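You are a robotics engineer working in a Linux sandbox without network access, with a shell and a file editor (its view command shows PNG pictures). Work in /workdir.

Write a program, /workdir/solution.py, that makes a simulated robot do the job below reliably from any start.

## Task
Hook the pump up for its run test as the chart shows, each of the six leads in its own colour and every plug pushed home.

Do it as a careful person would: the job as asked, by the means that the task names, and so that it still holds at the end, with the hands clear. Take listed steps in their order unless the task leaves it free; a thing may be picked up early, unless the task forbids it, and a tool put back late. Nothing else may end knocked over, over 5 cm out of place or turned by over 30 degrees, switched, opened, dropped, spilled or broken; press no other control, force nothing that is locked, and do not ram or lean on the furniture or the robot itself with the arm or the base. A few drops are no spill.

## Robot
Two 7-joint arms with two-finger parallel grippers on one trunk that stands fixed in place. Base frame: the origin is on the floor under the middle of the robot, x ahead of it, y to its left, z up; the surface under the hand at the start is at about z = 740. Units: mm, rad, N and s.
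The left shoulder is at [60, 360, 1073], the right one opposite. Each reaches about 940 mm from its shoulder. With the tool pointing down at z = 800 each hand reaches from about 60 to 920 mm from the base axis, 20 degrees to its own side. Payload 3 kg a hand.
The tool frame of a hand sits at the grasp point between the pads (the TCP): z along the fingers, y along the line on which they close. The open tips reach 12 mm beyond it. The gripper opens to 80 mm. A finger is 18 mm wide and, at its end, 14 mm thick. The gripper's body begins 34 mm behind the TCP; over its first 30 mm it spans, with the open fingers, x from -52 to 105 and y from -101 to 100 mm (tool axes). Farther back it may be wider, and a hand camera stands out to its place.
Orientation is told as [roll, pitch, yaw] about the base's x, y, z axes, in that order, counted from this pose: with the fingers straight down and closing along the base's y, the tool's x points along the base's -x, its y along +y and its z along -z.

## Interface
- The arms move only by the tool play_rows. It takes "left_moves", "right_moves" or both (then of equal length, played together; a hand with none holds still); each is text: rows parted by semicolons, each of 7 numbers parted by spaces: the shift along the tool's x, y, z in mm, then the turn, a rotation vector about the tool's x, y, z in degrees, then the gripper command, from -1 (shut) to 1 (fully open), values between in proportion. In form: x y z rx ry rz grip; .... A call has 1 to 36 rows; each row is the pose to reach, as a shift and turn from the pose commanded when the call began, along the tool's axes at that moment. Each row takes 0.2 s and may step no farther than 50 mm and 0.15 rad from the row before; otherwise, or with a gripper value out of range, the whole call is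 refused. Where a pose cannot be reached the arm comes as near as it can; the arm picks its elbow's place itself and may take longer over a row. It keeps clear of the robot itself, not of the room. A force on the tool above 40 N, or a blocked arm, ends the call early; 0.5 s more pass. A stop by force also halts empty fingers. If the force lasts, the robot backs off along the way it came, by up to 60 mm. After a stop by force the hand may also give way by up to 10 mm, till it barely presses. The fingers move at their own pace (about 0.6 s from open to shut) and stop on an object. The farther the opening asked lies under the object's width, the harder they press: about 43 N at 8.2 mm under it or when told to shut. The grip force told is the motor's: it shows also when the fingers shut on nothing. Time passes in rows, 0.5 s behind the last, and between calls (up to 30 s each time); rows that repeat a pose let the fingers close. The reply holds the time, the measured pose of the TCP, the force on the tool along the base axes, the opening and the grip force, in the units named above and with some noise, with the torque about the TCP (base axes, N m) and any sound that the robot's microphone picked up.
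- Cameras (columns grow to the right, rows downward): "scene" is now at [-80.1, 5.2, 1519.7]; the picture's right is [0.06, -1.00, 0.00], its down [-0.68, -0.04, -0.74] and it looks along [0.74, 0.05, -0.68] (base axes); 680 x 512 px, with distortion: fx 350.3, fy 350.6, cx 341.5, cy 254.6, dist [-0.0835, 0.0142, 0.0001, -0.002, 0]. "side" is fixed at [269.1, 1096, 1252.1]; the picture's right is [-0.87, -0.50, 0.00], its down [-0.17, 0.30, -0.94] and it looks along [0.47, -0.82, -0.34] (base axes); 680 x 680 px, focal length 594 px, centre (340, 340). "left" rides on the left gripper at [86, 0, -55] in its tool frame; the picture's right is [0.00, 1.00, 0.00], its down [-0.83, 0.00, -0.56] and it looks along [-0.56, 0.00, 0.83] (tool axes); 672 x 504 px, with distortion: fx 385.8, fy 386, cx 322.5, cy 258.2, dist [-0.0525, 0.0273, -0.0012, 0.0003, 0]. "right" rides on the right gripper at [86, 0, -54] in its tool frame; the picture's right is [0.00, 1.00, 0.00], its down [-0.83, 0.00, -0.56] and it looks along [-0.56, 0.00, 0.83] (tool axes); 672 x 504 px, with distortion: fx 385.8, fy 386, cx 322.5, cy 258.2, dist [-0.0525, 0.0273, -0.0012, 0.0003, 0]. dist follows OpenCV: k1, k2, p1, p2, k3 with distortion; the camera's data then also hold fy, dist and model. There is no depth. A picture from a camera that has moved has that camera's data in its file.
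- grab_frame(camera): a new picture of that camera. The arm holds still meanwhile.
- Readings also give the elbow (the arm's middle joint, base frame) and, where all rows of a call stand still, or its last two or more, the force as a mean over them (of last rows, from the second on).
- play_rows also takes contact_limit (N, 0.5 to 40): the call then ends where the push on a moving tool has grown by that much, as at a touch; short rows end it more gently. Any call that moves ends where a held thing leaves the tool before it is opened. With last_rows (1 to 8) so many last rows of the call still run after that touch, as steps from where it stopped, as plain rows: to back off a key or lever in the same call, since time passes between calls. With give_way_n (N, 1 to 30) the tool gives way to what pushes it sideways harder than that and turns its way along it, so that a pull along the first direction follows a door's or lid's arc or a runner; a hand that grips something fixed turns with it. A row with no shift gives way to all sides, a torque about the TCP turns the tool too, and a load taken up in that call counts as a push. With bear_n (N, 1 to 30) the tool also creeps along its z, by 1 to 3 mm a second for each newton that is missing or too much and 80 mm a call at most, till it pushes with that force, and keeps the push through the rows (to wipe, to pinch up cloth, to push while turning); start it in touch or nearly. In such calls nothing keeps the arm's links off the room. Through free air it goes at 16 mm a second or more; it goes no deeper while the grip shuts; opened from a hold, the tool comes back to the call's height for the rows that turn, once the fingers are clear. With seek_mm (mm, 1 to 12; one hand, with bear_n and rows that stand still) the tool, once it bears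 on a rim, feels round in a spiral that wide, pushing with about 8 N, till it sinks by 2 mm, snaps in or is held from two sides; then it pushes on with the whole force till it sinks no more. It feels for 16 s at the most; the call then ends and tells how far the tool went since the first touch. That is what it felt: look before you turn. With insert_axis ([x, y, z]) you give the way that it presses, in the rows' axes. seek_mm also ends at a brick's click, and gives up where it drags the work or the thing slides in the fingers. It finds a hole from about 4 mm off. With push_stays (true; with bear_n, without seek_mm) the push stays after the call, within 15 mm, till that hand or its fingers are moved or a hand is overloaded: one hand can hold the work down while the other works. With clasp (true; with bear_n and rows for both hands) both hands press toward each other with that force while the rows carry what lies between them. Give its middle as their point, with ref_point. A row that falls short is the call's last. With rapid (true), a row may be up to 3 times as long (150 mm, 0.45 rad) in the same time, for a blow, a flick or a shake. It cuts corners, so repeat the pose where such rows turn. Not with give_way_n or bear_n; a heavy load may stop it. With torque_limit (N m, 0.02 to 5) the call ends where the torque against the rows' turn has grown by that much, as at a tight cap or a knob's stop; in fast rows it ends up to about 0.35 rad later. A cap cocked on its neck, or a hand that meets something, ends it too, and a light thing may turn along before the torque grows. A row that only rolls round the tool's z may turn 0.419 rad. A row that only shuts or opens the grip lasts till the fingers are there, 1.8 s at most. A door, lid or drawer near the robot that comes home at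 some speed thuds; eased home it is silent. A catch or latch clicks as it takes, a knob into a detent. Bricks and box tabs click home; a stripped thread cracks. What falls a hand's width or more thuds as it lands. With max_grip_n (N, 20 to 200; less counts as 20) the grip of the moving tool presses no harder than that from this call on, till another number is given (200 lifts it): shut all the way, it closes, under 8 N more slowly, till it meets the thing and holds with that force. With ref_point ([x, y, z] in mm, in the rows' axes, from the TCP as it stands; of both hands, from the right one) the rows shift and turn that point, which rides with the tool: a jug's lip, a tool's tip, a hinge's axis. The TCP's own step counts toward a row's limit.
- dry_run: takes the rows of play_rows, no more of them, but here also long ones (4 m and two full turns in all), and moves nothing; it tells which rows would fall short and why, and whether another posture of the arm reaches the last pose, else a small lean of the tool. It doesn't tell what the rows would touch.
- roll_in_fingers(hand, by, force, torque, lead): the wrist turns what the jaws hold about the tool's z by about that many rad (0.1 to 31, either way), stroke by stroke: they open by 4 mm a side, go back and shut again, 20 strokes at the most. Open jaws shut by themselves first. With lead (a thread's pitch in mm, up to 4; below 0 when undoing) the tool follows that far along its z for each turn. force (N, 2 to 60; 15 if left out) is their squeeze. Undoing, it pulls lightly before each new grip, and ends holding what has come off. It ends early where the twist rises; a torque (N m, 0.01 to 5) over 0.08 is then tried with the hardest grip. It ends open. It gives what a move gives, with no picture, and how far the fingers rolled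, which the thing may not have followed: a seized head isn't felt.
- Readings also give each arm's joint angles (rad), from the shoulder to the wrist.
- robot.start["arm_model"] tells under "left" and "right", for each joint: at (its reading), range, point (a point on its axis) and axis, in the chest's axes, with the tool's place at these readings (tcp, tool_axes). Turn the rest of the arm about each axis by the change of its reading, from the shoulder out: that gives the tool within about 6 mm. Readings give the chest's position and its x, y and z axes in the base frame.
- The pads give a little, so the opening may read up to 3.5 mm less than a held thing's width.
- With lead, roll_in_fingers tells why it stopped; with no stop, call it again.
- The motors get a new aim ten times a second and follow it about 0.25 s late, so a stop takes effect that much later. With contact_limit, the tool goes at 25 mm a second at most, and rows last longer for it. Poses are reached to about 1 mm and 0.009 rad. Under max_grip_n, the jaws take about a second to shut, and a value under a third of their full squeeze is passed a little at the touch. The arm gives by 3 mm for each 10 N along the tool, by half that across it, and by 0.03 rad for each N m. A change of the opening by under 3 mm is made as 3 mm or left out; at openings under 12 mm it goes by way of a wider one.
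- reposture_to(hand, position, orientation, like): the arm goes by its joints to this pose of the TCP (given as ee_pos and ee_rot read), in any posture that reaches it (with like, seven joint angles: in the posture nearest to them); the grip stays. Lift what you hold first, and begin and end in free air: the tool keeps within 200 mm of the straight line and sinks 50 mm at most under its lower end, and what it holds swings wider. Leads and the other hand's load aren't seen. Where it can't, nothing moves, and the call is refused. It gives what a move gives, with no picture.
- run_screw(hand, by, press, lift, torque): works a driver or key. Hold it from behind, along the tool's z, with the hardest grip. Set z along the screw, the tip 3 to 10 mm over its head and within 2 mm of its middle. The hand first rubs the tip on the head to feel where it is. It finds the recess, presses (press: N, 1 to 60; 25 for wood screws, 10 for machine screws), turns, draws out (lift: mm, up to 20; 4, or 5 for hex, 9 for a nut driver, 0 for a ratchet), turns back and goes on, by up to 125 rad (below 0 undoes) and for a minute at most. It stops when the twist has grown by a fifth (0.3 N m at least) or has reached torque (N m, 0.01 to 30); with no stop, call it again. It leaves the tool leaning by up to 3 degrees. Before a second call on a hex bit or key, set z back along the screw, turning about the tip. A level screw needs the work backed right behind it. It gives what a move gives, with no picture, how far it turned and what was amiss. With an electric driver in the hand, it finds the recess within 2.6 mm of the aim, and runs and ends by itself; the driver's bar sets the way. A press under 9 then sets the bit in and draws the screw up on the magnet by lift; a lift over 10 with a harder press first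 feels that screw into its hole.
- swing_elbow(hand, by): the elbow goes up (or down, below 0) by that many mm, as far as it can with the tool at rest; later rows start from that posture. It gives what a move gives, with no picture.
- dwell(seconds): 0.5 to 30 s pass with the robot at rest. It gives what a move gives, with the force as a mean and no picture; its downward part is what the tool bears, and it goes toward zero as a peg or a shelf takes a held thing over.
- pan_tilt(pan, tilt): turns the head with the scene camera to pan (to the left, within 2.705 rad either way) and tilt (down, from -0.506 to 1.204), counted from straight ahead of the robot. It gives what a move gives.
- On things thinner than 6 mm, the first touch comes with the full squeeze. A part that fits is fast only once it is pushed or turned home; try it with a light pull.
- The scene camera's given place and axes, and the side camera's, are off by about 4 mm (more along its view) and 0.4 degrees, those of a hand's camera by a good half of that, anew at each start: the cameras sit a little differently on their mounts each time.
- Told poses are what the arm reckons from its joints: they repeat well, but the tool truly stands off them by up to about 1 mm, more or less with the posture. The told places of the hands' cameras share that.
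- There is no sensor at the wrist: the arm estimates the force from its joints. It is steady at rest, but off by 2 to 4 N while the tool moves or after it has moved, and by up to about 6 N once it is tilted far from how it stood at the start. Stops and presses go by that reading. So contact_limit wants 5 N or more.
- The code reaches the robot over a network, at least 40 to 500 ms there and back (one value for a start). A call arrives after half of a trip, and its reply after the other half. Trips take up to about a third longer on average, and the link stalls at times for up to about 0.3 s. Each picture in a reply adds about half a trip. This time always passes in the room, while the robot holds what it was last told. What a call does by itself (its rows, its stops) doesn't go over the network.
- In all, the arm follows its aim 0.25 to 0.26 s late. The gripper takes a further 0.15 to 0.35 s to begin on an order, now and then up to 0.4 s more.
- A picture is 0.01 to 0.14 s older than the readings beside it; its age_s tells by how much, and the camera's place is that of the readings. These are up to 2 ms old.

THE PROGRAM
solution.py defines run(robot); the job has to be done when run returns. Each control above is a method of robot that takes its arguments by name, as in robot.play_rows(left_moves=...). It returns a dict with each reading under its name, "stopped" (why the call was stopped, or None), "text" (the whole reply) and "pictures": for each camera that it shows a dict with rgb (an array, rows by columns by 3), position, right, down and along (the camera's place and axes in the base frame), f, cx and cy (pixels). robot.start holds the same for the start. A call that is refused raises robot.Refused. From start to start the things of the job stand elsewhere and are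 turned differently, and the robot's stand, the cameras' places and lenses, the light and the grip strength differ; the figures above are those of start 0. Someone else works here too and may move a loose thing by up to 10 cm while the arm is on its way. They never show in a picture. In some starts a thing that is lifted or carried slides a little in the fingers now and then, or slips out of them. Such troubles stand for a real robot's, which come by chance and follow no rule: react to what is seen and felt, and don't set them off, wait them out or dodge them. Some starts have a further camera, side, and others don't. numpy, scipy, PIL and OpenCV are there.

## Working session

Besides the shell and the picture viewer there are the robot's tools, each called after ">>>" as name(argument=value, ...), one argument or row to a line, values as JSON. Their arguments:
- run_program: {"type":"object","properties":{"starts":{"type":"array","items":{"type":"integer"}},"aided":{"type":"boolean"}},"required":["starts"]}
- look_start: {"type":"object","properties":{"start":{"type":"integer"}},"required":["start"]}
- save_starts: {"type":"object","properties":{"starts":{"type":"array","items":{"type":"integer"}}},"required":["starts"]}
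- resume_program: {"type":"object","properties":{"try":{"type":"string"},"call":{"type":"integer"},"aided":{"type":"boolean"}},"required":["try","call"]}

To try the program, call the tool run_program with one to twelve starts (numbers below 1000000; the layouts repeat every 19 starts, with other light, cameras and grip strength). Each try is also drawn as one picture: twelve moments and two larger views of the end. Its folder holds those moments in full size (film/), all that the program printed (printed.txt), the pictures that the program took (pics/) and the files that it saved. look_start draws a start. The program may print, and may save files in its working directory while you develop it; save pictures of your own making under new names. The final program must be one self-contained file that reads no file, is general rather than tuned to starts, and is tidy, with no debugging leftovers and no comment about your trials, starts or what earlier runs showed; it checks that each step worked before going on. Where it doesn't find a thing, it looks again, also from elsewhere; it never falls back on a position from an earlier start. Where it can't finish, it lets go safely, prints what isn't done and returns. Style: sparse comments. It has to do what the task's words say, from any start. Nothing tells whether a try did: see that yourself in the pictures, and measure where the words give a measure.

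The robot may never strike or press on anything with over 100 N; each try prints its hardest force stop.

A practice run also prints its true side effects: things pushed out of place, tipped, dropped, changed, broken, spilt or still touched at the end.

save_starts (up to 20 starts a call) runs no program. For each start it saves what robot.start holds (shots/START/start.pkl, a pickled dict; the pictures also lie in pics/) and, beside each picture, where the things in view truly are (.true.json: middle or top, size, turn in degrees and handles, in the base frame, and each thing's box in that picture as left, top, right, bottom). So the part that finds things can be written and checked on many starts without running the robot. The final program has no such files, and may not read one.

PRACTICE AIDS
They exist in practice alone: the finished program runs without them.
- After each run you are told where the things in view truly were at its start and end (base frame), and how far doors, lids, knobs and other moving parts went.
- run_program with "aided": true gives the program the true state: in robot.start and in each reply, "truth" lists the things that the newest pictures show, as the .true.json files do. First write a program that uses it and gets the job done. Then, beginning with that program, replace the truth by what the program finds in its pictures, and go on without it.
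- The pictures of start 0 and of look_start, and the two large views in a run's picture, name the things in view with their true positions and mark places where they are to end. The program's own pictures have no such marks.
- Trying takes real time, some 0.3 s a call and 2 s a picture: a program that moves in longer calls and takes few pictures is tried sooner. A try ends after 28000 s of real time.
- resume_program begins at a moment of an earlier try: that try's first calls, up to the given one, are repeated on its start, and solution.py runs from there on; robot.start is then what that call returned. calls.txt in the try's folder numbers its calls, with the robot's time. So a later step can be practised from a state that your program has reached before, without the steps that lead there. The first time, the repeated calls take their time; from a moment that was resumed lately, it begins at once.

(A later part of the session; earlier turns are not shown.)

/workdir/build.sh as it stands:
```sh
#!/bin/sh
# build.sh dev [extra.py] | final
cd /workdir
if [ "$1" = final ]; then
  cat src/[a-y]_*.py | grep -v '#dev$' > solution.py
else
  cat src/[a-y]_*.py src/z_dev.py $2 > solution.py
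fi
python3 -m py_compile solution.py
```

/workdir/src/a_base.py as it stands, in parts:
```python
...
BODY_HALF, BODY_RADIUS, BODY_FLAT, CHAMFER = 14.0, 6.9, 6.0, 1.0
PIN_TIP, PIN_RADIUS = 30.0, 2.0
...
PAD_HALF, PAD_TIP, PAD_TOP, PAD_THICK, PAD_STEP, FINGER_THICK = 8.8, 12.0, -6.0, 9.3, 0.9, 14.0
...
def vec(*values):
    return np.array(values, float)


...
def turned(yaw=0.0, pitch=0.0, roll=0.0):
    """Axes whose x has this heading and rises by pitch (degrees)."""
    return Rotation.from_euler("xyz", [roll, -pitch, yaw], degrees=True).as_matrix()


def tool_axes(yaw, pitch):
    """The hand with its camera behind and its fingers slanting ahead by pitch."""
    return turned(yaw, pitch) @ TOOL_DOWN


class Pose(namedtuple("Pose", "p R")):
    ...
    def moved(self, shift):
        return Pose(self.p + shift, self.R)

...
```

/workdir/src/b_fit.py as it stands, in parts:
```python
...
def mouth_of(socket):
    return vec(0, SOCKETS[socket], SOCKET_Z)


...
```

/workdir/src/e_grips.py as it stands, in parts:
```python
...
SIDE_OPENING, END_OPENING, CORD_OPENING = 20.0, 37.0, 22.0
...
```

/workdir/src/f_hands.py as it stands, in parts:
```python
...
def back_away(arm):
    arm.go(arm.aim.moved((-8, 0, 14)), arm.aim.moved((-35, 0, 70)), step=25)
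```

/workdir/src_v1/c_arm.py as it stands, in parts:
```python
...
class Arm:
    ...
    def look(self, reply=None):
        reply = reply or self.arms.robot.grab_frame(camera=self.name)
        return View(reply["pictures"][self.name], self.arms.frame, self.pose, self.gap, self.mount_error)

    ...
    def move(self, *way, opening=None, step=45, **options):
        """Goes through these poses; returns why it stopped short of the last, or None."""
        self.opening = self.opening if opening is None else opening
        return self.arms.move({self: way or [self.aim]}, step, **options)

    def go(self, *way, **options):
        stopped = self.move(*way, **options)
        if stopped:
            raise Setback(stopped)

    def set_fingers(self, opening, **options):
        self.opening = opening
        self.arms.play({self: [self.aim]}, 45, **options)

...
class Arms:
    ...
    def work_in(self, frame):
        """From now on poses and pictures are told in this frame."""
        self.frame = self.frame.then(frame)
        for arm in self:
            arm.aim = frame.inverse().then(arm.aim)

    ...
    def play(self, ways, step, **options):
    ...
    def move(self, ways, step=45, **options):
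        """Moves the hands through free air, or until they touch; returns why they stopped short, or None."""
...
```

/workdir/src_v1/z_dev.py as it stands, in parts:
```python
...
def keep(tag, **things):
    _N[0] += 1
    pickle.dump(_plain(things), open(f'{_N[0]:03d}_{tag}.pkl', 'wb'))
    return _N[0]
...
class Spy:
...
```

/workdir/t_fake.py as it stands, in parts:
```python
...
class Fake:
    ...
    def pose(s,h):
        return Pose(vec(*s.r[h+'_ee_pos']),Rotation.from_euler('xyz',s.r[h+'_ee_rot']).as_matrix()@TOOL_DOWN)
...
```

View /workdir/v/a.png

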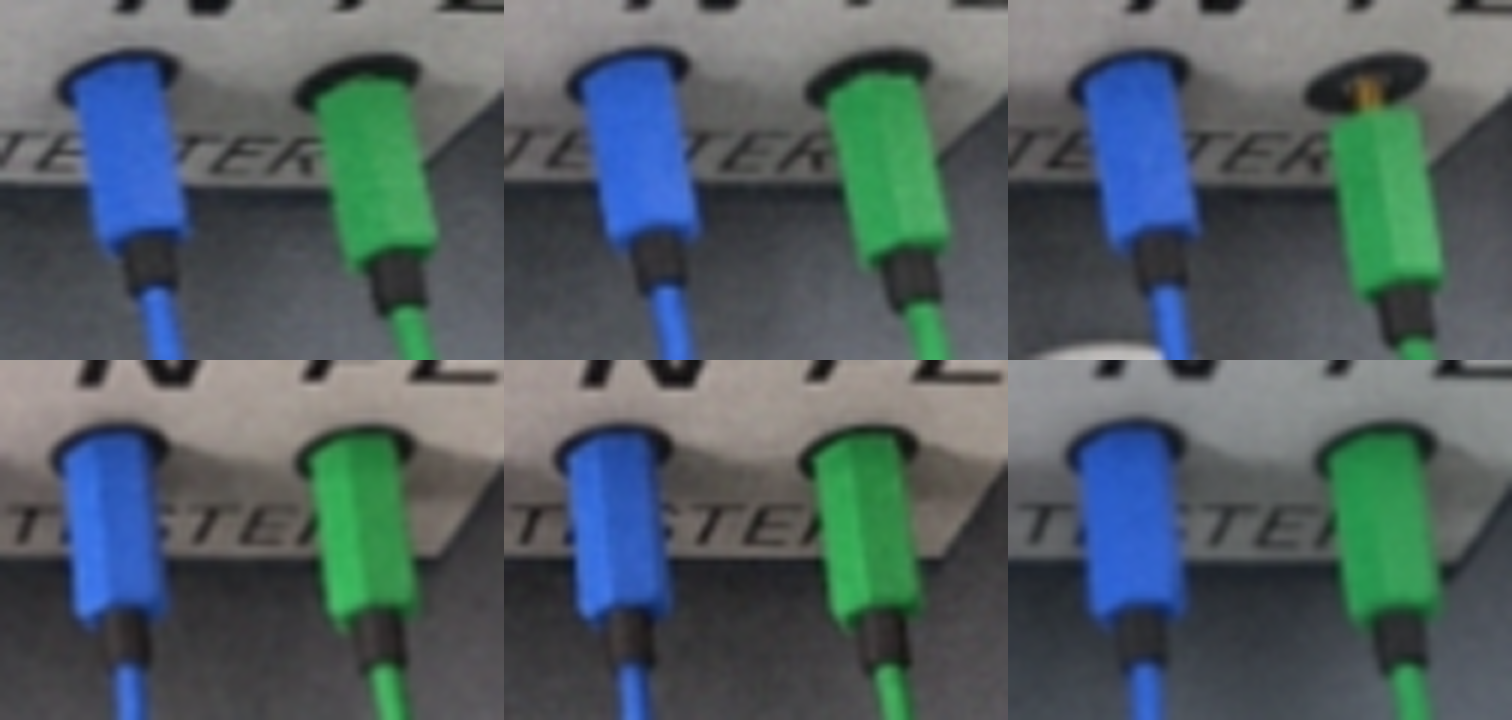

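```bash
cd /workdir; grep -E "^\[[0-9]+s c[0-9]+\] rig " runs/012_start18/log.txt | cut -c1-200; sed -n '268,274p;62,68p' runs/012_start18/calls.txt | cut -c1-110; cat > x4.py <<'E'


def run(robot):
    robot = Spy(robot)
    arms = Arms(robot); _ARMS.append(arms)
    arms.work_in(Pose(vec(*RIG[:3]), turned(RIG[3])))
    arm = arms.both[1]
    mouth = mouth_of("tester PE") + (0, 1.2, -0.6)
    R = tool_axes(0, 31)
    for depth in (14.5,):
        rear = mouth + (depth - PIN_TIP - BODY_HALF, 0, 0)
        tool = Pose(rear - (3, 0, 0) - R @ (-PAD_HALF, 0, PAD_TIP), R)
        arm.go(tool.moved((-3, 0, 14)), tool, opening=SIDE_OPENING, step=15)
        keep("a", view=arm.look())
        f0 = arm.force
        arm.set_fingers(0, max_grip_n=200)
        print("gap", arm.gap, (arm.force - f0).round(1))
        keep("b", view=arm.look())
        for k in range(6):
            s = arm.move(arm.aim.moved((2.5, 0, 0)), step=1.3)
            print(k, (arm.pose.p - tool.p).round(1), (arm.force - f0).round(1), arm.gap, arms.snapped, s and s[:60])
            if s or arms.snapped or (f0 - arm.force)[0] > 30: break
        keep("c", view=arm.look())
        arms.play({arm: [arm.aim.moved((-7, 0, 0))]}, 45) if False else None
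        arm.set_fingers(SIDE_OPENING)
        back_away(arm)
E
python3 - <<'E'
import re
l=[x for x in open('/workdir/runs/012_start18/log.txt') if '] rig [' in x][0]
v=re.findall(r'-?\d+\.\d+',l)[:4]; open('/workdir/x4.py','a').write(f'RIG=({",".join(v)})\n')
E
./build.sh dev x4.py
```

```text
[5s c6] rig [782.1, -299.9, 740.6][0.3, 0.0, 0.0] edge -242.00 [array([-0.6441278 , -2.72927204, -1.55077956]), array([-1.21802699, -1.84033187, -0.24493686])] 1
62 89.9 s play_rows
63 90.2 s grab_frame
64 92.0 s play_rows
65 94.2 s play_rows
66 96.0 s play_rows
67 98.2 s play_rows
68 99.4 s play_rows
268 448.9 s play_rows
269 449.8 s play_rows
270 450.8 s play_rows
271 452.6 s play_rows
272 454.2 s play_rows
273 458.1 s play_rows
274 458.4 s grab_frame
```

>>> resume_program(
  try="012_start18",
  call=272,
)

```text
start 18: the program ran to its end; ended at 468 s after 11 calls; force stops 0; side effects: none; picture: runs/013_start18/film.png
truly, at the start (base frame, mm): red test lead middle [747.0, -390.0, 743.0]; red test plug middle [776.0, -112.0, 746.0], turned -6.0 degrees; red test plug middle [718.0, -668.0, 746.0], turned 174.0 degrees; blue test lead middle [736.0, -307.0, 743.0]; blue test plug middle [764.0, -28.0, 746.0], turned -6.0 degrees; blue test plug middle [710.0, -585.0, 746.0], turned 174.0 degrees; green test lead middle [612.0, -212.0, 743.0]; green test plug middle [617.0, 67.0, 746.0], turned -1.0 degrees; green test plug middle [632.0, -488.0, 746.0], turned -164.0 degrees; yellow test lead middle [578.0, -313.0, 743.0]; yellow test plug middle [579.0, -34.0, 746.0], turned 0.0 degrees; yellow test plug middle [577.0, -593.0, 746.0], turned 180.0 degrees; white test lead middle [694.0, -152.0, 743.0]; white test plug middle [719.0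, 127.0, 746.0], turned -5.0 degrees; white test plug middle [666.0, -430.0, 746.0], turned 175.0 degrees; black test lead middle [611.0, -392.0, 743.0]
truly, at the end (base frame, mm): red test lead middle [658.0, -740.0, 750.0]; red test plug middle [678.0, -629.0, 746.0], turned -148.0 degrees; red test plug middle [601.0, -634.0, 749.0], turned 106.0 degrees; blue test lead middle [648.0, -303.0, 758.0]; blue test plug middle [774.0, -148.0, 782.0], turned -90.0 degrees; blue test plug middle [774.0, -452.0, 782.0], turned -90.0 degrees; green test lead middle [637.0, -240.0, 754.0]; green test plug middle [772.0, -186.0, 782.0], turned -91.0 degrees; green test plug middle [623.0, -482.0, 746.0], turned -173.0 degrees; yellow test lead middle [649.0, -182.0, 759.0]; yellow test plug middle [774.0, -34.0, 782.0], turned -90.0 degrees; yellow test plug middle [774.0, -281.0, 782.0], turned -90.0 degrees; white test lead middle [694.0, -152.0, 743.0]; white test plug middle [719.0, 127.0, 746.0], turned -5.0 degrees; white test plug middle [666.0, -430.0, 746.0], turned 174.0 degrees; black test lead middle [611.0, -392.0, 743.0]
gap 2.7 [-1.5 -0.6  1.4]
0 [-1.   0.2  2.5] [-11.   -2.1   3.3] 2.7 False None
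1 [0.1 0.4 3. ] [-29.1  -4.3  11.4] 2.9 False a hand fell short of its aim
```

```bash
cd /workdir; ls; wc -l src/*.py; cat build.sh; cat src/a_base.py src/c_arm.py
```

```text
__pycache__
build.sh
chk.py
dev.py
dv.py
e1.py
e2.py
e3.py
e4.py
e5.py
fn.sh
lg.sh
lib0.py
mont.py
pics
runs
shots
solution.py
src
src_v1
start0
t2.py
t_fake.py
t_full.py
t_held.py
t_heldall.py
t_ik.py
t_ik2.py
t_look.py
t_pad.py
t_sv.py
v
x1.py
x2.py
x3.py
x4.py
  107 src/a_base.py
  296 src/b_fit.py
  168 src/c_arm.py
  192 src/d_bench.py
  120 src/e_grips.py
  177 src/f_hands.py
  458 src/g_job.py
   45 src/z_dev.py
 1563 total
#!/bin/sh
# build.sh dev [extra.py] | final
cd /workdir
if [ "$1" = final ]; then
  cat src/[a-y]_*.py | grep -v '#dev$' > solution.py
else
  cat src/[a-y]_*.py src/z_dev.py $2 > solution.py
fi
python3 -m py_compile solution.py
"""Hook the pump up for its run test: six leads, twelve plugs, as the chart shows."""
from collections import Counter, namedtuple
from itertools import islice

import cv2
import numpy as np
from scipy import ndimage, sparse
from scipy.sparse.csgraph import dijkstra
from scipy.spatial import KDTree
from scipy.spatial.transform import Rotation

CHART = {
    "red": ("tester L", "pump U1"),
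    "blue": ("tester N", "pump U2"),
    "green": ("tester PE", "pump PE"),
    "yellow": ("tester AUX", "capacitor C1"),
    "white": ("capacitor C2", "pump Z1"),
    "black": ("tester COM", "pump Z2"),
}
COLOURS = list(CHART)
BENCH_Z = 740.0
HANDS = {"left": 1, "right": -1}

# The rig's frame: on the bench under the middle of the socket row, x into the boxes, y to the left.
SOCKETS = {
    "tester AUX": 266, "tester COM": 228, "tester L": 190, "tester N": 152, "tester PE": 114,
    "capacitor C1": 19, "capacitor C2": -19,
    "pump U1": -114, "pump U2": -152, "pump Z1": -190, "pump Z2": -228, "pump PE": -266,
}
SOCKET_Z, SOCKET_RADIUS = 42.0, 9.0
BOXES, BOX_DEPTH = ((87, 293, 142), (-51, 51, 107), (-293, -87, 107)), 130  # y from, y to, height

# A plug's frame: in the middle of its hexagonal body, x toward the pin.
BODY_HALF, BODY_RADIUS, BODY_FLAT, CHAMFER = 14.0, 6.9, 6.0, 1.0
PIN_TIP, PIN_RADIUS = 30.0, 2.0
BOOT_END, BOOT_RADIUS = -22.0, 3.5
CORD_RADIUS, CORD_LENGTH = 2.0, 510.0

# The hand, in tool axes.
PAD_HALF, PAD_TIP, PAD_TOP, PAD_THICK, PAD_STEP, FINGER_THICK = 8.8, 12.0, -6.0, 9.3, 0.9, 14.0
CAMERA_AT = (85.5, 0.0, -54.5)
TOOL_DOWN = np.diag([-1.0, 1.0, -1.0])
UP = np.array([0.0, 0.0, 1.0])


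def vec(*values):
    return np.array(values, float)


def unit(v):
    return v / (np.linalg.norm(v, axis=-1, keepdims=True) + 1e-9)


def heading(direction):
    return np.degrees(np.arctan2(direction[1], direction[0]))


def toward(degrees):
    angle = np.radians(degrees)
    return np.stack([np.cos(angle), np.sin(angle), 0 * angle], -1)


def wrap(degrees):
    return (degrees + 180) % 360 - 180


def turned(yaw=0.0, pitch=0.0, roll=0.0):
    """Axes whose x has this heading and rises by pitch (degrees)."""
    return Rotation.from_euler("xyz", [roll, -pitch, yaw], degrees=True).as_matrix()


def tool_axes(yaw, pitch):
    """The hand with its camera behind and its fingers slanting ahead by pitch."""
    return turned(yaw, pitch) @ TOOL_DOWN


class Pose(namedtuple("Pose", "p R")):
    def at(self, local):
        return np.asarray(local, float) @ self.R.T + self.p

    def local(self, points):
        return (np.asarray(points, float) - self.p) @ self.R

    def then(self, other):
        return Pose(self.at(other.p), self.R @ other.R)

    def inverse(self):
        return Pose(-self.p @ self.R, self.R.T)

    def moved(self, shift):
        return Pose(self.p + shift, self.R)

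    def nudged(self, step):
        """Shifted by step[:3] and turned by step[3:], along its own axes."""
        return Pose(self.at(step[:3]), self.R @ Rotation.from_rotvec(step[3:]).as_matrix())

    def change_to(self, other):
        return np.append(self.local(other.p), Rotation.from_matrix(self.R.T @ other.R).as_rotvec())

    def swung(self, centre, rotvec):
        R = Rotation.from_rotvec(rotvec).as_matrix()
        return Pose(centre + R @ (self.p - centre), R @ self.R)


ORIGIN = Pose(np.zeros(3), np.eye(3))


# ---------------------------------------------------------------- moving the arms

DEAD_HEADING = 137  # outward, degrees: a wrist can't turn through it


class Setback(Exception):
    """A step did not work; the job goes on with a fresh look."""


def padded(way, length):
    return list(way) + [way[-1]] * (length - len(way))


class Arm:
    def __init__(self, arms, name):
        self.arms, self.name, self.side = arms, name, HANDS[name]
        self.aim, self.opening = self.pose, self.gap
        self.easy_joints = self.reading("joint angles")
        self.mount_error = np.zeros(3)

    def reading(self, key):
        return self.arms.readings[f"{self.name}_{key}"]

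    @property
    def pose(self):
        R = Rotation.from_euler("xyz", self.reading("ee_rot")).as_matrix() @ TOOL_DOWN
        return self.arms.frame.inverse().then(Pose(vec(*self.reading("ee_pos")), R))

    @property
    def gap(self):
        return self.reading("finger_gap")

    @property
    def force(self):
        return vec(*self.reading("force")) @ self.arms.frame.R

    def look(self, reply=None):
        reply = reply or self.arms.robot.grab_frame(camera=self.name)
        return View(reply["pictures"][self.name], self.arms.frame, self.pose, self.gap, self.mount_error)

    def calibrate(self, reply=None):
        """Finds how far the camera sits off its given place, from where it sees the pads."""
        view = self.look(reply)
        seen, share = align([view], pad_outline, self.pose, vec(3, 3, 3, 0.01, 0.01, 0.01), (24, 12, 5, 2))
        if share > 0.8:
            self.mount_error = self.mount_error - self.pose.local(seen.p)
        return share > 0.8

    def angles(self, pose):
        """Roll, pitch and yaw, the yaw counted the way round that the wrist goes."""
        roll, pitch, yaw = Rotation.from_matrix(pose.R @ TOOL_DOWN).as_euler("xyz", degrees=True)
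        return vec(roll, pitch, self.side * (DEAD_HEADING - (DEAD_HEADING - self.side * yaw) % 360))

    def rows_along(self, way, step, turn=8):
        rows, last = [], self.aim
        for pose in way:
            shift, swing = pose.p - last.p, self.angles(pose) - self.angles(last)
            swing = wrap(swing) if abs(wrap(swing[2])) < 20 else swing
            count = int(np.ceil(max(np.linalg.norm(shift) / step, np.linalg.norm(swing) / turn, 1)))
            for share in np.arange(1, count + 1) / count:
                R = Rotation.from_euler("xyz", self.angles(last) + share * swing, degrees=True).as_matrix()
                rows.append(Pose(last.p + share * shift, R @ TOOL_DOWN))
            last = pose
        return rows

    def text(self, rows):
        changes = [self.aim.change_to(row) for row in rows]
        for before, change in zip(changes, changes[1:]):
            if np.linalg.norm(change[3:] - before[3:]) > np.pi:
                change[3:] -= 2 * np.pi * unit(change[3:])
        grip = min(self.opening / 40 - 1, 1)
        return "; ".join(" ".join(f"{v:.3f}" for v in (*c[:3], *np.degrees(c[3:]), grip)) for c in changes)

    def can_go(self, way):
        if any(abs(wrap(self.side * self.angles(pose)[2] - DEAD_HEADING)) < 9 for pose in way):
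            return False
        reply = self.arms.robot.dry_run(**{f"{self.name}_moves": self.text(self.rows_along(way, 400, 50))})
        return f"{self.name} hand would fall short" not in reply

    def untwist(self, pose):
        """Goes by its joints to this pose, in an easy posture."""
        pose = self.arms.frame.then(pose)
        self.arms.call("reposture_to", hand=self.name, position=pose.p.tolist(), like=self.easy_joints,
                       orientation=Rotation.from_matrix(pose.R @ TOOL_DOWN).as_euler("xyz").tolist())
        self.aim = self.pose

    def is_at(self, pose):
        miss = pose.change_to(self.pose)
        return np.linalg.norm(miss[:3]) < 4 and np.linalg.norm(miss[3:]) < 0.05

    def move(self, *way, opening=None, step=45, **options):
        """Goes through these poses; returns why it stopped short of the last, or None."""
        self.opening = self.opening if opening is None else opening
        return self.arms.move({self: way or [self.aim]}, step, **options)

    def go(self, *way, **options):
        stopped = self.move(*way, **options)
        if stopped:
            raise Setback(stopped)

    def set_fingers(self, opening, **options):
        self.opening = opening
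        self.arms.play({self: [self.aim]}, 45, **options)

    def touch_down(self, pose, beyond):
        """Sinks to this pose and feels a little beyond it; returns how far above it the hand came to rest."""
        self.go(pose.moved((0, 0, 17)), pose.moved((0, 0, 8)), step=13)
        for limit in (5, 8):
            self.move(pose.moved((0, 0, -beyond)), step=1.3, contact_limit=limit)
            if self.pose.p[2] < pose.p[2] + 2.5:
                break
        return self.pose.p[2] - pose.p[2]


class Arms:
    def __init__(self, robot):
        self.robot, self.readings = robot, robot.start
        self.frame = ORIGIN
        self.snapped = False
        self.both = [Arm(self, name) for name in HANDS]

    def __iter__(self):
        return iter(self.both)

    def work_in(self, frame):
        """From now on poses and pictures are told in this frame."""
        self.frame = self.frame.then(frame)
        for arm in self:
            arm.aim = frame.inverse().then(arm.aim)

    def other(self, arm):
        return self.both[arm is self.both[0]]

    def call(self, tool, **arguments):
        self.readings = getattr(self.robot, tool)(**arguments)
        self.snapped |= "snap" in self.readings["text"]
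        return self.readings["stopped"]

    def play(self, ways, step, **options):
        rows = {arm: arm.rows_along(way, step) for arm, way in ways.items()}
        length = max(map(len, rows.values()))
        for first in range(0, length, 36):
            batch = {arm: padded(way, length)[first:first + 36] for arm, way in rows.items()}
            stopped = self.call("play_rows", **{f"{a.name}_moves": a.text(r) for a, r in batch.items()}, **options)
            for arm, played in batch.items():
                arm.aim = arm.pose if stopped or "bear_n" in options else played[-1]
            if stopped:
                return stopped
        return None

    def move(self, ways, step=45, **options):
        """Moves the hands through free air, or until they touch; returns why they stopped short, or None."""
        for _ in range(2):
            stopped = self.play(ways, step, **options)
            if stopped or "contact_limit" in options or "bear_n" in options:
                return stopped
            late = {}
            for arm, way in ways.items():
                if arm.is_at(arm.aim):
                    arm.aim = arm.aim.nudged(0.25 * arm.aim.change_to(arm.pose))
                else:
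                    arm.aim, late[arm] = arm.pose, way[-1:]
            if not late:
                return None
            ways = late
        return "a hand fell short of its aim"
```

```bash
cd /workdir; cat src/g_job.py
```

```text
# ---------------------------------------------------------------- the job

COLOUR_OF = {socket: colour for colour, sockets in CHART.items() for socket in sockets}
MOST_STEPS, MOST_TRIES = 80, 6


def camera_over(x, y, z, pitch):
    R = tool_axes(0, pitch)
    return Pose(vec(x, y, z) - R @ CAMERA_AT, R)


class Job:
    def __init__(self, robot):
        self.arms = Arms(robot)
        _ARMS.append(self.arms)  #dev
        self.plugged = {}  # socket: whether its plug is known to be home
        self.tries = Counter()
        self.busy = None

    # ------------------------------------------------------------ looking

    def rest(self, arm):
        return self.arms.frame.inverse().then(camera_over(385, 450 * arm.side, BENCH_Z + 400, 0))

    def post(self, arm, x, y, pitch):
        """A pose for looking at the bench, y mm to the arm's own side of the rig's middle, or as near as it reaches."""
        y = max(y, 20 - arm.side * self.arms.frame.p[1])
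        return camera_over(x, y * arm.side, 350, pitch)

    def views_from(self, poses):
        for arm in poses:
            arm.opening = 80
        ways = {arm: [Pose(vec(*arm.aim.p[:2], max(arm.aim.p[2], 170)), arm.aim.R), pose] for arm, pose in poses.items()}
        if self.arms.move(ways):
            for arm, pose in poses.items():
                if not arm.is_at(pose):
                    note("UNTWIST", arm.name, arm.pose, pose)  #dev
                    arm.untwist(self.rest(arm))
            self.arms.move({arm: [pose] for arm, pose in poses.items()})
        return [arm.look() for arm in poses]

    def set_up(self):
        arms, start = self.arms, self.arms.readings
        uncalibrated = [arm for arm in arms if not arm.calibrate(start)]
        views = [arm.look(start) for arm in arms]
        rig = find_rig(views, BENCH_Z)
        for shift in (0, 200, -200):
            if rig is None:
                views = self.views_from({arm: camera_over(420, 230 * arm.side + shift, BENCH_Z + 370, 0) for arm in arms})
                rig = find_rig(views, BENCH_Z)
        if rig is None:
            raise Setback("the sockets are nowhere to be seen")
        arms.work_in(fit_rig(views, rig, SOCKETS, vec(5, 5, 2, 0.01, 0.01, 0.5), (8, 4, 2))[0])
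        views = self.views_from({arm: self.post(arm, -345, 250, 0) for arm in arms})
        for arm in uncalibrated:
            arm.calibrate()
        self.edge = find_front_edge(views) or -200
        self.posts = {arm: self.post(arm, -190, 235, -15) for arm in arms}
        self.fixtures = find_fixtures(views + self.views_from(self.posts))
        note("rig", arms.frame, "edge", self.edge, [a.mount_error for a in arms], keep("setup", views=views, fixtures=self.fixtures))  #dev

    def look_over(self):
        """Finds the loose plugs, from further poses too if some are missing."""
        views = self.views_from(self.posts)
        self.drop_pulled_plugs(views)
        self.survey_from(views)
        if len(self.plugs) + len(self.plugged) < len(SOCKETS):
            views += self.views_from({arm: self.post(arm, -250, 420, -8) for arm in self.arms})
            self.survey_from(views)
        note("survey", keep("survey", views=views, plugged=dict(self.plugged), edge=self.edge, fixtures=self.fixtures), len(self.plugs), "loose", len(self.plugged), "in")  #dev

    def survey_from(self, views):
        standing = [mouth_of(socket) + cuboid((-44, 0), (-9, 9), (-8, 8)) for socket in self.plugged]
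        self.survey = Survey(views, ~self.fixtures & (CELLS[..., 0] > self.edge - 18), standing)
        self.plugs = [plug for colour in COLOURS for plug in self.survey.find_plugs(colour, len(self.free(colour)))]
        self.room = Room(self.survey, self.plugs, self.plugged, self.fixtures)

    def plug_in_socket(self, view, socket, mouth):
        """How deep the picture shows a plug in this socket, and how well it bears that out."""
        guesses = [Pose(mouth + (depth - PIN_TIP, 0, 0), turned(0, 0, roll))
                   for depth in (HOME_DEPTH, 11, 6) for roll in (0, 30)]
        pose, share = best_fit(view, COLOUR_OF[socket], guesses, vec(2.5, 1, 0.2, 10, 1, 2), (5, 3, 2))
        return pose.at((PIN_TIP, 0, 0))[0] - mouth[0], share

    def drop_pulled_plugs(self, views):
        for socket in list(self.plugged):
            view = min(views, key=lambda view: abs(view.eye[1] - SOCKETS[socket]))
            empty = fit_rig([view], ORIGIN, [socket], vec(2, 2, 2, 0.01, 0.01, 0.01), (4, 2))[1]
            depth, share = self.plug_in_socket(view, socket, mouth_of(socket))
            if share < 0.55 or depth < 13.5: note("  seen", socket, depth, share, "empty", empty)  #dev
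            if share < 0.45 and empty > 0.8:
                del self.plugged[socket]

    def inspect(self):
        """Looks closely at every plug in its socket; returns the mouths and depths of those not home."""
        loose = {}
        for low, high, _ in BOXES:
            pose = camera_over(-128, (low + high) / 2, 205, -6)
            way = [pose.moved((-30, 0, 60)), pose]
            arm = self.hand_for(way, pose.p[1])
            if arm is None:
                continue
            self.start_with(arm, way, 80)
            view = arm.look()
            sockets = [socket for socket, y in SOCKETS.items() if low < y < high]
            rig, rig_share = fit_rig([view], ORIGIN, sockets, vec(1.5, 1.5, 1.5, 0.01, 0.01, 0.2), (5, 3, 2), self.plugged)
            note("inspect", keep("inspect", view=view, rig=rig), rig, rig_share)  #dev
            for socket in set(sockets) & set(self.plugged):
                depth, share = self.plug_in_socket(view, socket, rig.at(mouth_of(socket)))
                note("  ", socket, depth, share, self.plugged[socket])  #dev
                doubtful = depth < HOME_DEPTH - 2.2 and not self.tries["press", socket] > 1
                if doubtful or not self.plugged[socket]:
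                    loose[socket] = rig.at(mouth_of(socket)), min(depth, HOME_DEPTH)
            arm.go(way[0])
        return loose

    # ------------------------------------------------------------ choosing

    def free(self, colour):
        return [socket for socket in CHART[colour] if socket not in self.plugged]

    def loose(self, colour):
        return sorted((plug for plug in self.plugs if plug.colour == colour), key=lambda plug: -plug.pose.p[1])

    def socket_for(self, plug):
        return self.free(plug.colour)[[p is plug for p in self.loose(plug.colour)].index(True)]

    def unmatched_socket(self, colour):
        return (self.free(colour) * 2)[len(self.loose(colour))]

    def other_end(self, colour, plug):
        """Where the lead's other end is, and whether it is plugged in."""
        for socket in CHART[colour]:
            if socket in self.plugged:
                return mouth_of(socket) + (-40, 0, 0), True
        others = [other.pose.at((BOOT_END, 0, 0)) for other in self.loose(colour) if other is not plug]
        return (others[0] if others else None), False

    def course_to(self, colour, plug):
        """The cord's course from the lead's other end to this plug, or to where it is lost from sight."""
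        other, _ = self.other_end(colour, plug)
        if other is None:
            ends = self.survey.trace(colour, plug.pose.p if plug else vec(CARRY_X, 0, 0))
            other = ends[-1] if len(ends) else np.zeros(3)
        return self.survey.trace(colour, other, plug and plug.pose.at((BOOT_END, 0, 0)))

    def burden(self, plug):
        """How much the cords that lie over its own would be disturbed if this plug were lifted."""
        course = self.course_to(plug.colour, plug)
        return sum((self.survey.crossings(plug.colour, course) / len(course)) ** 2) if len(course) else 0

    def hand_for(self, way, y):
        """The hand that can go this way, by preference the one on the side of y."""
        for arm in sorted(self.arms, key=lambda arm: -arm.side * self.arms.frame.at((0, y, 0))[1]):
            in_range = all(arm.side * self.arms.frame.at(pose.p)[1] > -260 for pose in way)
            if in_range and self.room.passable(arm.rows_along(way, 25, 10)) and arm.can_go(way):
                return arm
        return None

    def start_with(self, arm, way, opening, later=()):
        """Sets one hand on its way, and takes the other aside if they would come close."""
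        self.busy, arm.opening = arm, opening
        idle = self.arms.other(arm)
        if min(idle.side * (idle.aim.p[1] - pose.p[1]) for pose in (*way, *later)) < 370:
            idle.go(self.rest(idle))
        arm.go(way[0])
        arm.go(*way[1:], step=25)

    def side_grip(self, plug):
        """The side grip that has room at this plug, if any, and whether cords lie in its way."""
        grips = TESTER_GRIPS if self.socket_for(plug).startswith("tester") else SIDE_GRIPS
        heights = self.room.heights(plug)
        for allowed in () if self.room.covered(plug) else (CLEAR, ON_A_CORD):
            for grip in self.room.grips_for(plug.pose, grips, heights, allowed):
                return grip, allowed > CLEAR
        return None, True

    def open_places(self, step):
        return grid(np.arange(self.edge + 28, CARRY_X + 3, step / 2), np.arange(-480, 481, step), BODY_FLAT)

    def place_cost(self, socket, heights, places, ahead):
        """How ill these places and directions suit a plug that waits to go into this socket."""
        x, y = places[:, 0], places[:, 1]
        own_y, socket_y = (self.arms.frame.at(points)[..., 1] for points in (places, mouth_of(socket)))
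        reached = [(side * socket_y > -140) & (side * own_y > np.where(side * ahead[:, 1] > 0, -20, -140))
                   for side in HANDS.values()]
        return (self.room.crowding(heights, places, ahead) + 5 * ~np.any(reached, 0)
                + 0.06 * np.maximum(self.edge + 50 - x, 0) + 0.2 * np.maximum(x - CARRY_X, 0)
                + 0.025 * np.maximum(x + 165, 0) * (np.abs(y) < 300) + 0.005 * np.maximum(220 - np.abs(y), 0))

    def parking_places(self, plug, heights):
        """Poses in which the plug would lie free for the side grip, best first."""
        here, spots = plug.pose.p, self.open_places(12)
        places = np.vstack([spots, spots])
        yaws = np.repeat((84, -84), len(spots))
        ahead = toward(yaws)
        other, anchored = self.other_end(plug.colour, plug)
        other = plug.pose.at((-CORD_LENGTH, 0, 0)) if other is None else other
        span, reach = np.linalg.norm((places - other)[:, :2], axis=1), CORD_LENGTH - 45 * anchored + 15
        cost = (self.place_cost(self.socket_for(plug), heights, places, ahead)
                + 0.002 * np.linalg.norm(places - here, axis=1) + 0.008 * np.abs(wrap(yaws - heading(plug.pose.R[:, 0])))
                + 0.01 * np.maximum(min(np.linalg.norm(here - other), reach - 30) - span, 0)
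                + 1.5 * (np.sum(ahead * (places - other), 1) < 0))
        trail = places[:, None] + np.linspace(0.06, 0.5, 23)[:, None] * (other - places)[:, None]
        for neighbour in self.plugs:
            if neighbour.colour != plug.colour:
                cost += 0.04 * np.maximum(30 - np.linalg.norm((trail - neighbour.pose.p)[..., :2], axis=2).min(1), 0)
        twin = next((p for p in self.loose(plug.colour) if p is not plug and self.in_the_way(p)), None)
        if twin:
            away = np.sign(twin.pose.p[1] - here[1])
            apart = np.linalg.norm(places[:, None] - spots, axis=2) * (away * (spots[:, 1] - places[:, 1:2]) > 0)
            later = self.place_cost(self.socket_for(twin), heights, spots, toward(np.full(len(spots), 84 * away)))
            cost += np.min(later + 0.01 * np.maximum(510 - apart, 0) + 9 * (apart > CORD_LENGTH + 35), axis=1)
        cost += (1 if anchored else 0.008 if twin else 0.05) * np.maximum(span - reach, 0)
        for _ in range(8):
            best = np.argmin(cost)
            note("   park", places[best], yaws[best], cost[best])  #dev
            yield Pose(places[best], turned(yaws[best]))
            cost[(np.linalg.norm(places - places[best], axis=1) < 30) & (yaws == yaws[best])] = np.inf

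    def in_the_way(self, plug):
        """Whether the plug lies so near the boxes that it must be moved before leads hang over it."""
        return plug.pose.p[0] > -104 and self.side_grip(plug)[0] is None

    def choices(self):
        """The steps that could come next, most fitting first."""
        steps = []
        for colour in COLOURS:
            plugs = self.loose(colour)
            missing, begun = len(self.free(colour)) - len(plugs), len(self.free(colour)) == 1
            if missing:
                course = self.course_to(colour, None)
                off_bench = len(course) and course[-1, 0] < self.edge + 20
                steps.append((0 if off_bench else 9 if begun else 14, self.pull_out, colour, None))
            grips, burdens = [self.side_grip(plug) for plug in plugs], [self.burden(plug) for plug in plugs]
            trouble = sum(2 * (grip is None) + 0.7 * crowded for grip, crowded in grips) + 0.7 * sum(burdens) + 3 * missing
            inmost = min([abs(plug.pose.p[1]) for plug in plugs], default=0)
            hindmost = max([plug.pose.p[0] for plug in plugs], default=0)
            rank = 7 if begun else 10 + trouble + inmost / 250 - 1.2 * (colour == "black") - (hindmost > -104)
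            for plug, (grip, crowded), burden in zip(plugs, grips, burdens):
                if grip:
                    other, _ = self.other_end(colour, plug)
                    span = 0 if other is None else np.linalg.norm(mouth_of(self.socket_for(plug)) - (70, 0, 0) - other)
                    steps.append((rank + max(span - 420, 0) / 100 - 0.3 * crowded, self.plug_in, colour, plug))
                if self.in_the_way(plug):
                    moving = 2 + plug.pose.p[0] / 100 + 0.4 * burden
                else:
                    moving = (10 if begun else 13) + 0.5 * burden + (2.5 - crowded if grip else 0)
                steps += [(moving, self.relay, colour, plug), (moving + 4, self.pull_out, colour, plug)]
        return sorted(steps, key=lambda step: step[0] + 1.8 * self.tries[self.key(*step[1:])])

    def key(self, action, colour, plug):
        return action.__name__, colour, plug and self.socket_for(plug), len(self.free(colour))

    # ------------------------------------------------------------ the steps: each returns False if it can't begin

    def plug_in(self, colour, plug):
        socket = self.socket_for(plug)
        grip, crowded = self.side_grip(plug)
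        mouth, tool = mouth_of(socket), grip.on(plug.pose)
        low, high, _ = box_of(socket)
        inward = np.sign((low + high) / 2 - mouth[1])
        facing = tool_axes(0, grip.pitch)
        showing = Pose(mouth + (-100, 57 * inward, 22), facing)
        lifted = Pose(vec(min(tool.p[0], CARRY_X), tool.p[1], CARRY_Z), tool.R)
        carry = [lifted, Pose(vec(CARRY_X, showing.p[1], CARRY_Z), facing), showing]
        home = Pose(mouth + (-30, 0, 30), facing)
        arm = self.hand_for([*hover_over(tool), tool, tool.moved((0, 0, 45)), *carry, home], (tool.p[1] + mouth[1]) / 2)
        if arm is None:
            return False
        note("PLUG IN", colour, socket, arm.name, plug.pose, grip, "crowded" * crowded)  #dev
        self.start_with(arm, hover_over(tool), grip.opening, [showing, home])
        held = take(arm, plug, grip, crowded)
        taken = arm.aim
        arm.go(taken.moved((0, 0, 45)), *carry, step=CARRY_STEP)
        view = arm.look()
        rig, share = fit_rig([view], ORIGIN, [socket], vec(0.01, 2, 2, 0.01, 0.01, 0.01), (8, 4, 2))
        mouth = rig.at(mouth) if share > 0.55 else mouth
        note("mouth", mouth - mouth_of(socket), share, "F", arm.force)  #dev
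        held, share = see_in_hand(arm, view, colour, held, True)
        if self.sound_grip(colour, held, share):
            arm.go(lined_up(held, mouth, -45).moved((0, 0, 18)), lined_up(held, mouth, -12).moved((0, 0, 12)), step=12)
            if self.insert(arm, colour, socket, held, mouth):
                return True
            arm.go(arm.aim.moved((-20, 0, 20)), step=12)
        arm.go(*carry[1::-1], step=CARRY_STEP)
        put_down(arm, taken, grip.opening)
        raise Setback("the plug sat badly in the fingers")

    @staticmethod
    def sound_grip(colour, held, share):
        pitch = pitch_of(lined_up(held, np.zeros(3), 0))
        return share > (0.2 if colour == "black" else 0.42) and 19 < pitch < 42

    def insert(self, arm, colour, socket, held, mouth):
        for attempt, (dy, dz) in enumerate(((0, 0), (0, 0), (0, -1.8), (0, 1.8), (1.8, 0), (-1.8, 0))):
            aim = mouth + (0, dy, dz)
            arm.go(lined_up(held, aim, -8), step=20)
            seen, share = see_in_hand(arm, arm.look(), colour, held, attempt > 0 or arm.gap < 11.4)
            held = seen if self.sound_grip(colour, seen, share) else held
            allowed = depth_allowed(held, socket)
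            if allowed < 6 or (attempt and held is not seen):
                return False
            arm.go(lined_up(held, aim, -3), step=20)
            push = Push(arm, held, aim)
            note("tip", arm.pose.then(held).at((PIN_TIP, 0, 0)) - aim, "allowed", allowed, "pitch", pitch_of(arm.pose))  #dev
            if push.start(min(allowed, 10.5)):
                self.plugged[socket] = False
                self.plugged[socket] = push.finish() if allowed > HOME_DEPTH else self.arms.snapped
                depth = min(push.depth, HOME_DEPTH)
                push.let_go()
                if not self.plugged[socket]:
                    self.plugged[socket] = press_home(arm, aim, depth)
                back_away(arm)
                note("DONE", socket, self.plugged[socket])  #dev
                return True
        arm.go(lined_up(held, mouth, -8), step=20)
        return False

    def relay(self, colour, plug):
        """Carries a plug that the side grip can't get at to where it can."""
        grips = [] if self.room.covered(plug) else self.room.grips_for(plug.pose, END_GRIPS, self.room.heights(plug))
        by_side = {np.sign(grip.turn): grip for grip in grips[::-1]}
        grips = sorted(by_side.values(), key=lambda grip: abs(wrap(heading(plug.pose.R[:, 0]) + grip.turn)))
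        heights = self.room.heights(plug, colour)
        for place in self.parking_places(plug, heights) if grips else ():
            for grip in grips if self.room.grips_for(place, SIDE_GRIPS, heights, ON_A_CORD) else ():
                square = grip._replace(turn=90 * np.sign(grip.turn))
                tool, target = grip.on(plug.pose), square.on(place)
                carry = [tool.moved((-3, 0, 14)), tool.moved((-16, 0, 60)), target.moved((0, 0, 65))]
                fits = self.room.grips_for(place, [square], heights, ON_A_CORD)
                arm = fits and self.hand_for([*hover_over(tool), tool, *carry, target], tool.p[1])
                if arm:
                    note("RELAY", colour, arm.name, plug.pose, "to", place, grip)  #dev
                    self.start_with(arm, hover_over(tool), grip.opening, [target])
                    take(arm, plug, grip)
                    arm.go(arm.aim.moved((-3, 0, 14)), *carry[1:], step=CARRY_STEP)
                    if arm.gap < 24:
                        raise Setback("the plug slipped out")
                    put_down(arm, target, grip.opening)
                    return True
        return False

    def pinches(self, colour, course):
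        """Places along the course and hand poses that have room to pinch the cord there, from the far end back."""
        heights = self.room.heights(None, colour)
        k = len(course) - 20
        while k > 30:
            found = False
            if course[k, 0] > self.edge + 12 and self.room.cords[colour][cell_of(course[k])]:
                yaw = heading(course[k + 7] - course[k - 7])
                for turn, pitch in ((0, 0), (180, 0), (0, 22), (180, 22), (30, 20), (-30, 20), (150, 20), (-150, 20)):
                    tool = Pose(vec(*course[k, :2], tip_height(pitch)), tool_axes(yaw + turn, pitch))
                    if self.room.intrusion(heights, tool, CORD_OPENING + 3, 0) < CLEAR:
                        found = True
                        yield k, tool
            k -= 40 if found else 5

    def pull_out(self, colour, plug):
        """Draws a plug that is hidden, hemmed in or off the bench into the open by its cord."""
        course = self.course_to(colour, plug)
        anchored = self.other_end(colour, plug)[1]
        socket = self.socket_for(plug) if plug else self.unmatched_socket(colour)
        heights = self.room.heights(plug, colour)
        targets = self.open_places(16)
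        for k, tool in islice(self.pinches(colour, course), 10):
            end = plug.pose.p if plug else course[-1]
            tail = (len(course) if plug else np.clip(CORD_LENGTH, len(course), len(course) + 120)) - k - BOOT_END
            lift = min(0.6 * tail, 100)
            trailing, gap = np.sqrt(tail ** 2 - lift ** 2), np.linalg.norm((end - targets)[:, :2], axis=1)
            ahead = unit((end - targets) * (1, 1, 0))
            cost = (self.place_cost(socket, heights, targets + trailing * ahead, ahead)
                    + 0.1 * np.maximum(trailing + 40 - gap, 0) + 0.012 * np.linalg.norm(targets - tool.p, axis=1)
                    + (1 if anchored else 0.03) * np.maximum(np.linalg.norm(targets - course[0], axis=1) - k + 15, 0))
            target = targets[np.argmin(cost)]
            way = [tool.moved((0, 0, 14)), Pose(vec(*target[:2], 14 + lift), tool.R), Pose(vec(*target[:2], 26), tool.R)]
            arm = self.hand_for([*hover_over(tool), tool, *way], tool.p[1])
            if arm:
                note("PULL", colour, arm.name, "pinch", tool, "tail", tail, "traced", len(course), "to", target, cost.min(), end)  #dev
                self.start_with(arm, hover_over(tool), CORD_OPENING, way)
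                take_cord(arm, colour, tool)
                if arm.move(*way, step=15, contact_limit=14):
                    raise Setback("the cord didn't follow")
                arm.set_fingers(CORD_OPENING)
                arm.go(arm.aim.moved((0, 0, 90)))
                return True
        return False

    def press_again(self, socket, mouth, depth):
        way = [Pose(mouth + offset, tool_axes(0, 38)) for offset in ((-75, 0, 110), (depth - 45, 0, 28))]
        self.tries["press", socket] += 1
        arm = self.hand_for(way, mouth[1])
        if arm:
            note("PRESS", socket, depth)  #dev
            self.start_with(arm, way, SIDE_OPENING)
            self.plugged[socket] = press_home(arm, mouth, depth)
            back_away(arm)

    # ------------------------------------------------------------ the whole

    def let_go(self):
        """Lowers what the busy hand may hold, opens it and lifts it clear."""
        arm = self.busy
        if arm is None:
            return
        arm.aim = arm.pose
        if arm.opening == 0:
            in_socket = arm.pose.p[0] > -42 and 30 < arm.pose.p[2] < 62 and arm.gap < 15
            if arm.gap > 1 and arm.pose.p[2] > 30 and not in_socket:
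                over = vec(np.clip(arm.aim.p[0], self.edge + 40, CARRY_X), *arm.aim.p[1:])
                arm.move(Pose(over, arm.aim.R), Pose(vec(*over[:2], 34), arm.aim.R), step=25)
                arm.move(arm.aim.moved((0, 0, -16)), step=2, contact_limit=5)
            arm.set_fingers(max(arm.gap + 9, SIDE_OPENING))
        if arm.pose.p[2] < 130:
            arm.move(arm.aim.moved((-4, 0, 16)), arm.aim.moved((-20, 0, 90)), step=25)

    def step(self):
        """Does the next thing that needs doing; tells whether there was one."""
        self.look_over()
        if len(self.plugged) == len(SOCKETS):
            loose = {s: seen for s, seen in self.inspect().items() if self.tries["press", s] < 4}
            for socket, (mouth, depth) in loose.items():
                self.press_again(socket, mouth, depth)
            return bool(loose)
        for _, action, colour, plug in self.choices():
            key = self.key(action, colour, plug)
            if self.tries[key] < MOST_TRIES:
                self.tries[key] += 1
                if action(colour, plug):
                    return True
                self.tries[key] -= 1
        return False

    def work(self):
        self.set_up()
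        for _ in range(MOST_STEPS):
            try:
                if not self.step():
                    break
            except (Setback, self.arms.robot.Refused) as setback:
                print("Trying anew:", setback)
                note("SETBACK", setback)  #dev
                self.let_go()
            self.busy = None
        for arm in self.arms:
            arm.opening = 80
        self.arms.move({arm: [post] for arm, post in self.posts.items()})


def run(robot):
    robot = Spy(robot)  #dev
    job = Job(robot)
    try:
        job.work()
    except (Setback, robot.Refused) as setback:
        print("Stopped:", setback)
    undone = [f"{COLOUR_OF[socket]} plug in {socket}" for socket in SOCKETS if not job.plugged.get(socket)]
    print("Not done: " + ", ".join(undone) if undone else "All six leads are plugged home.")
```

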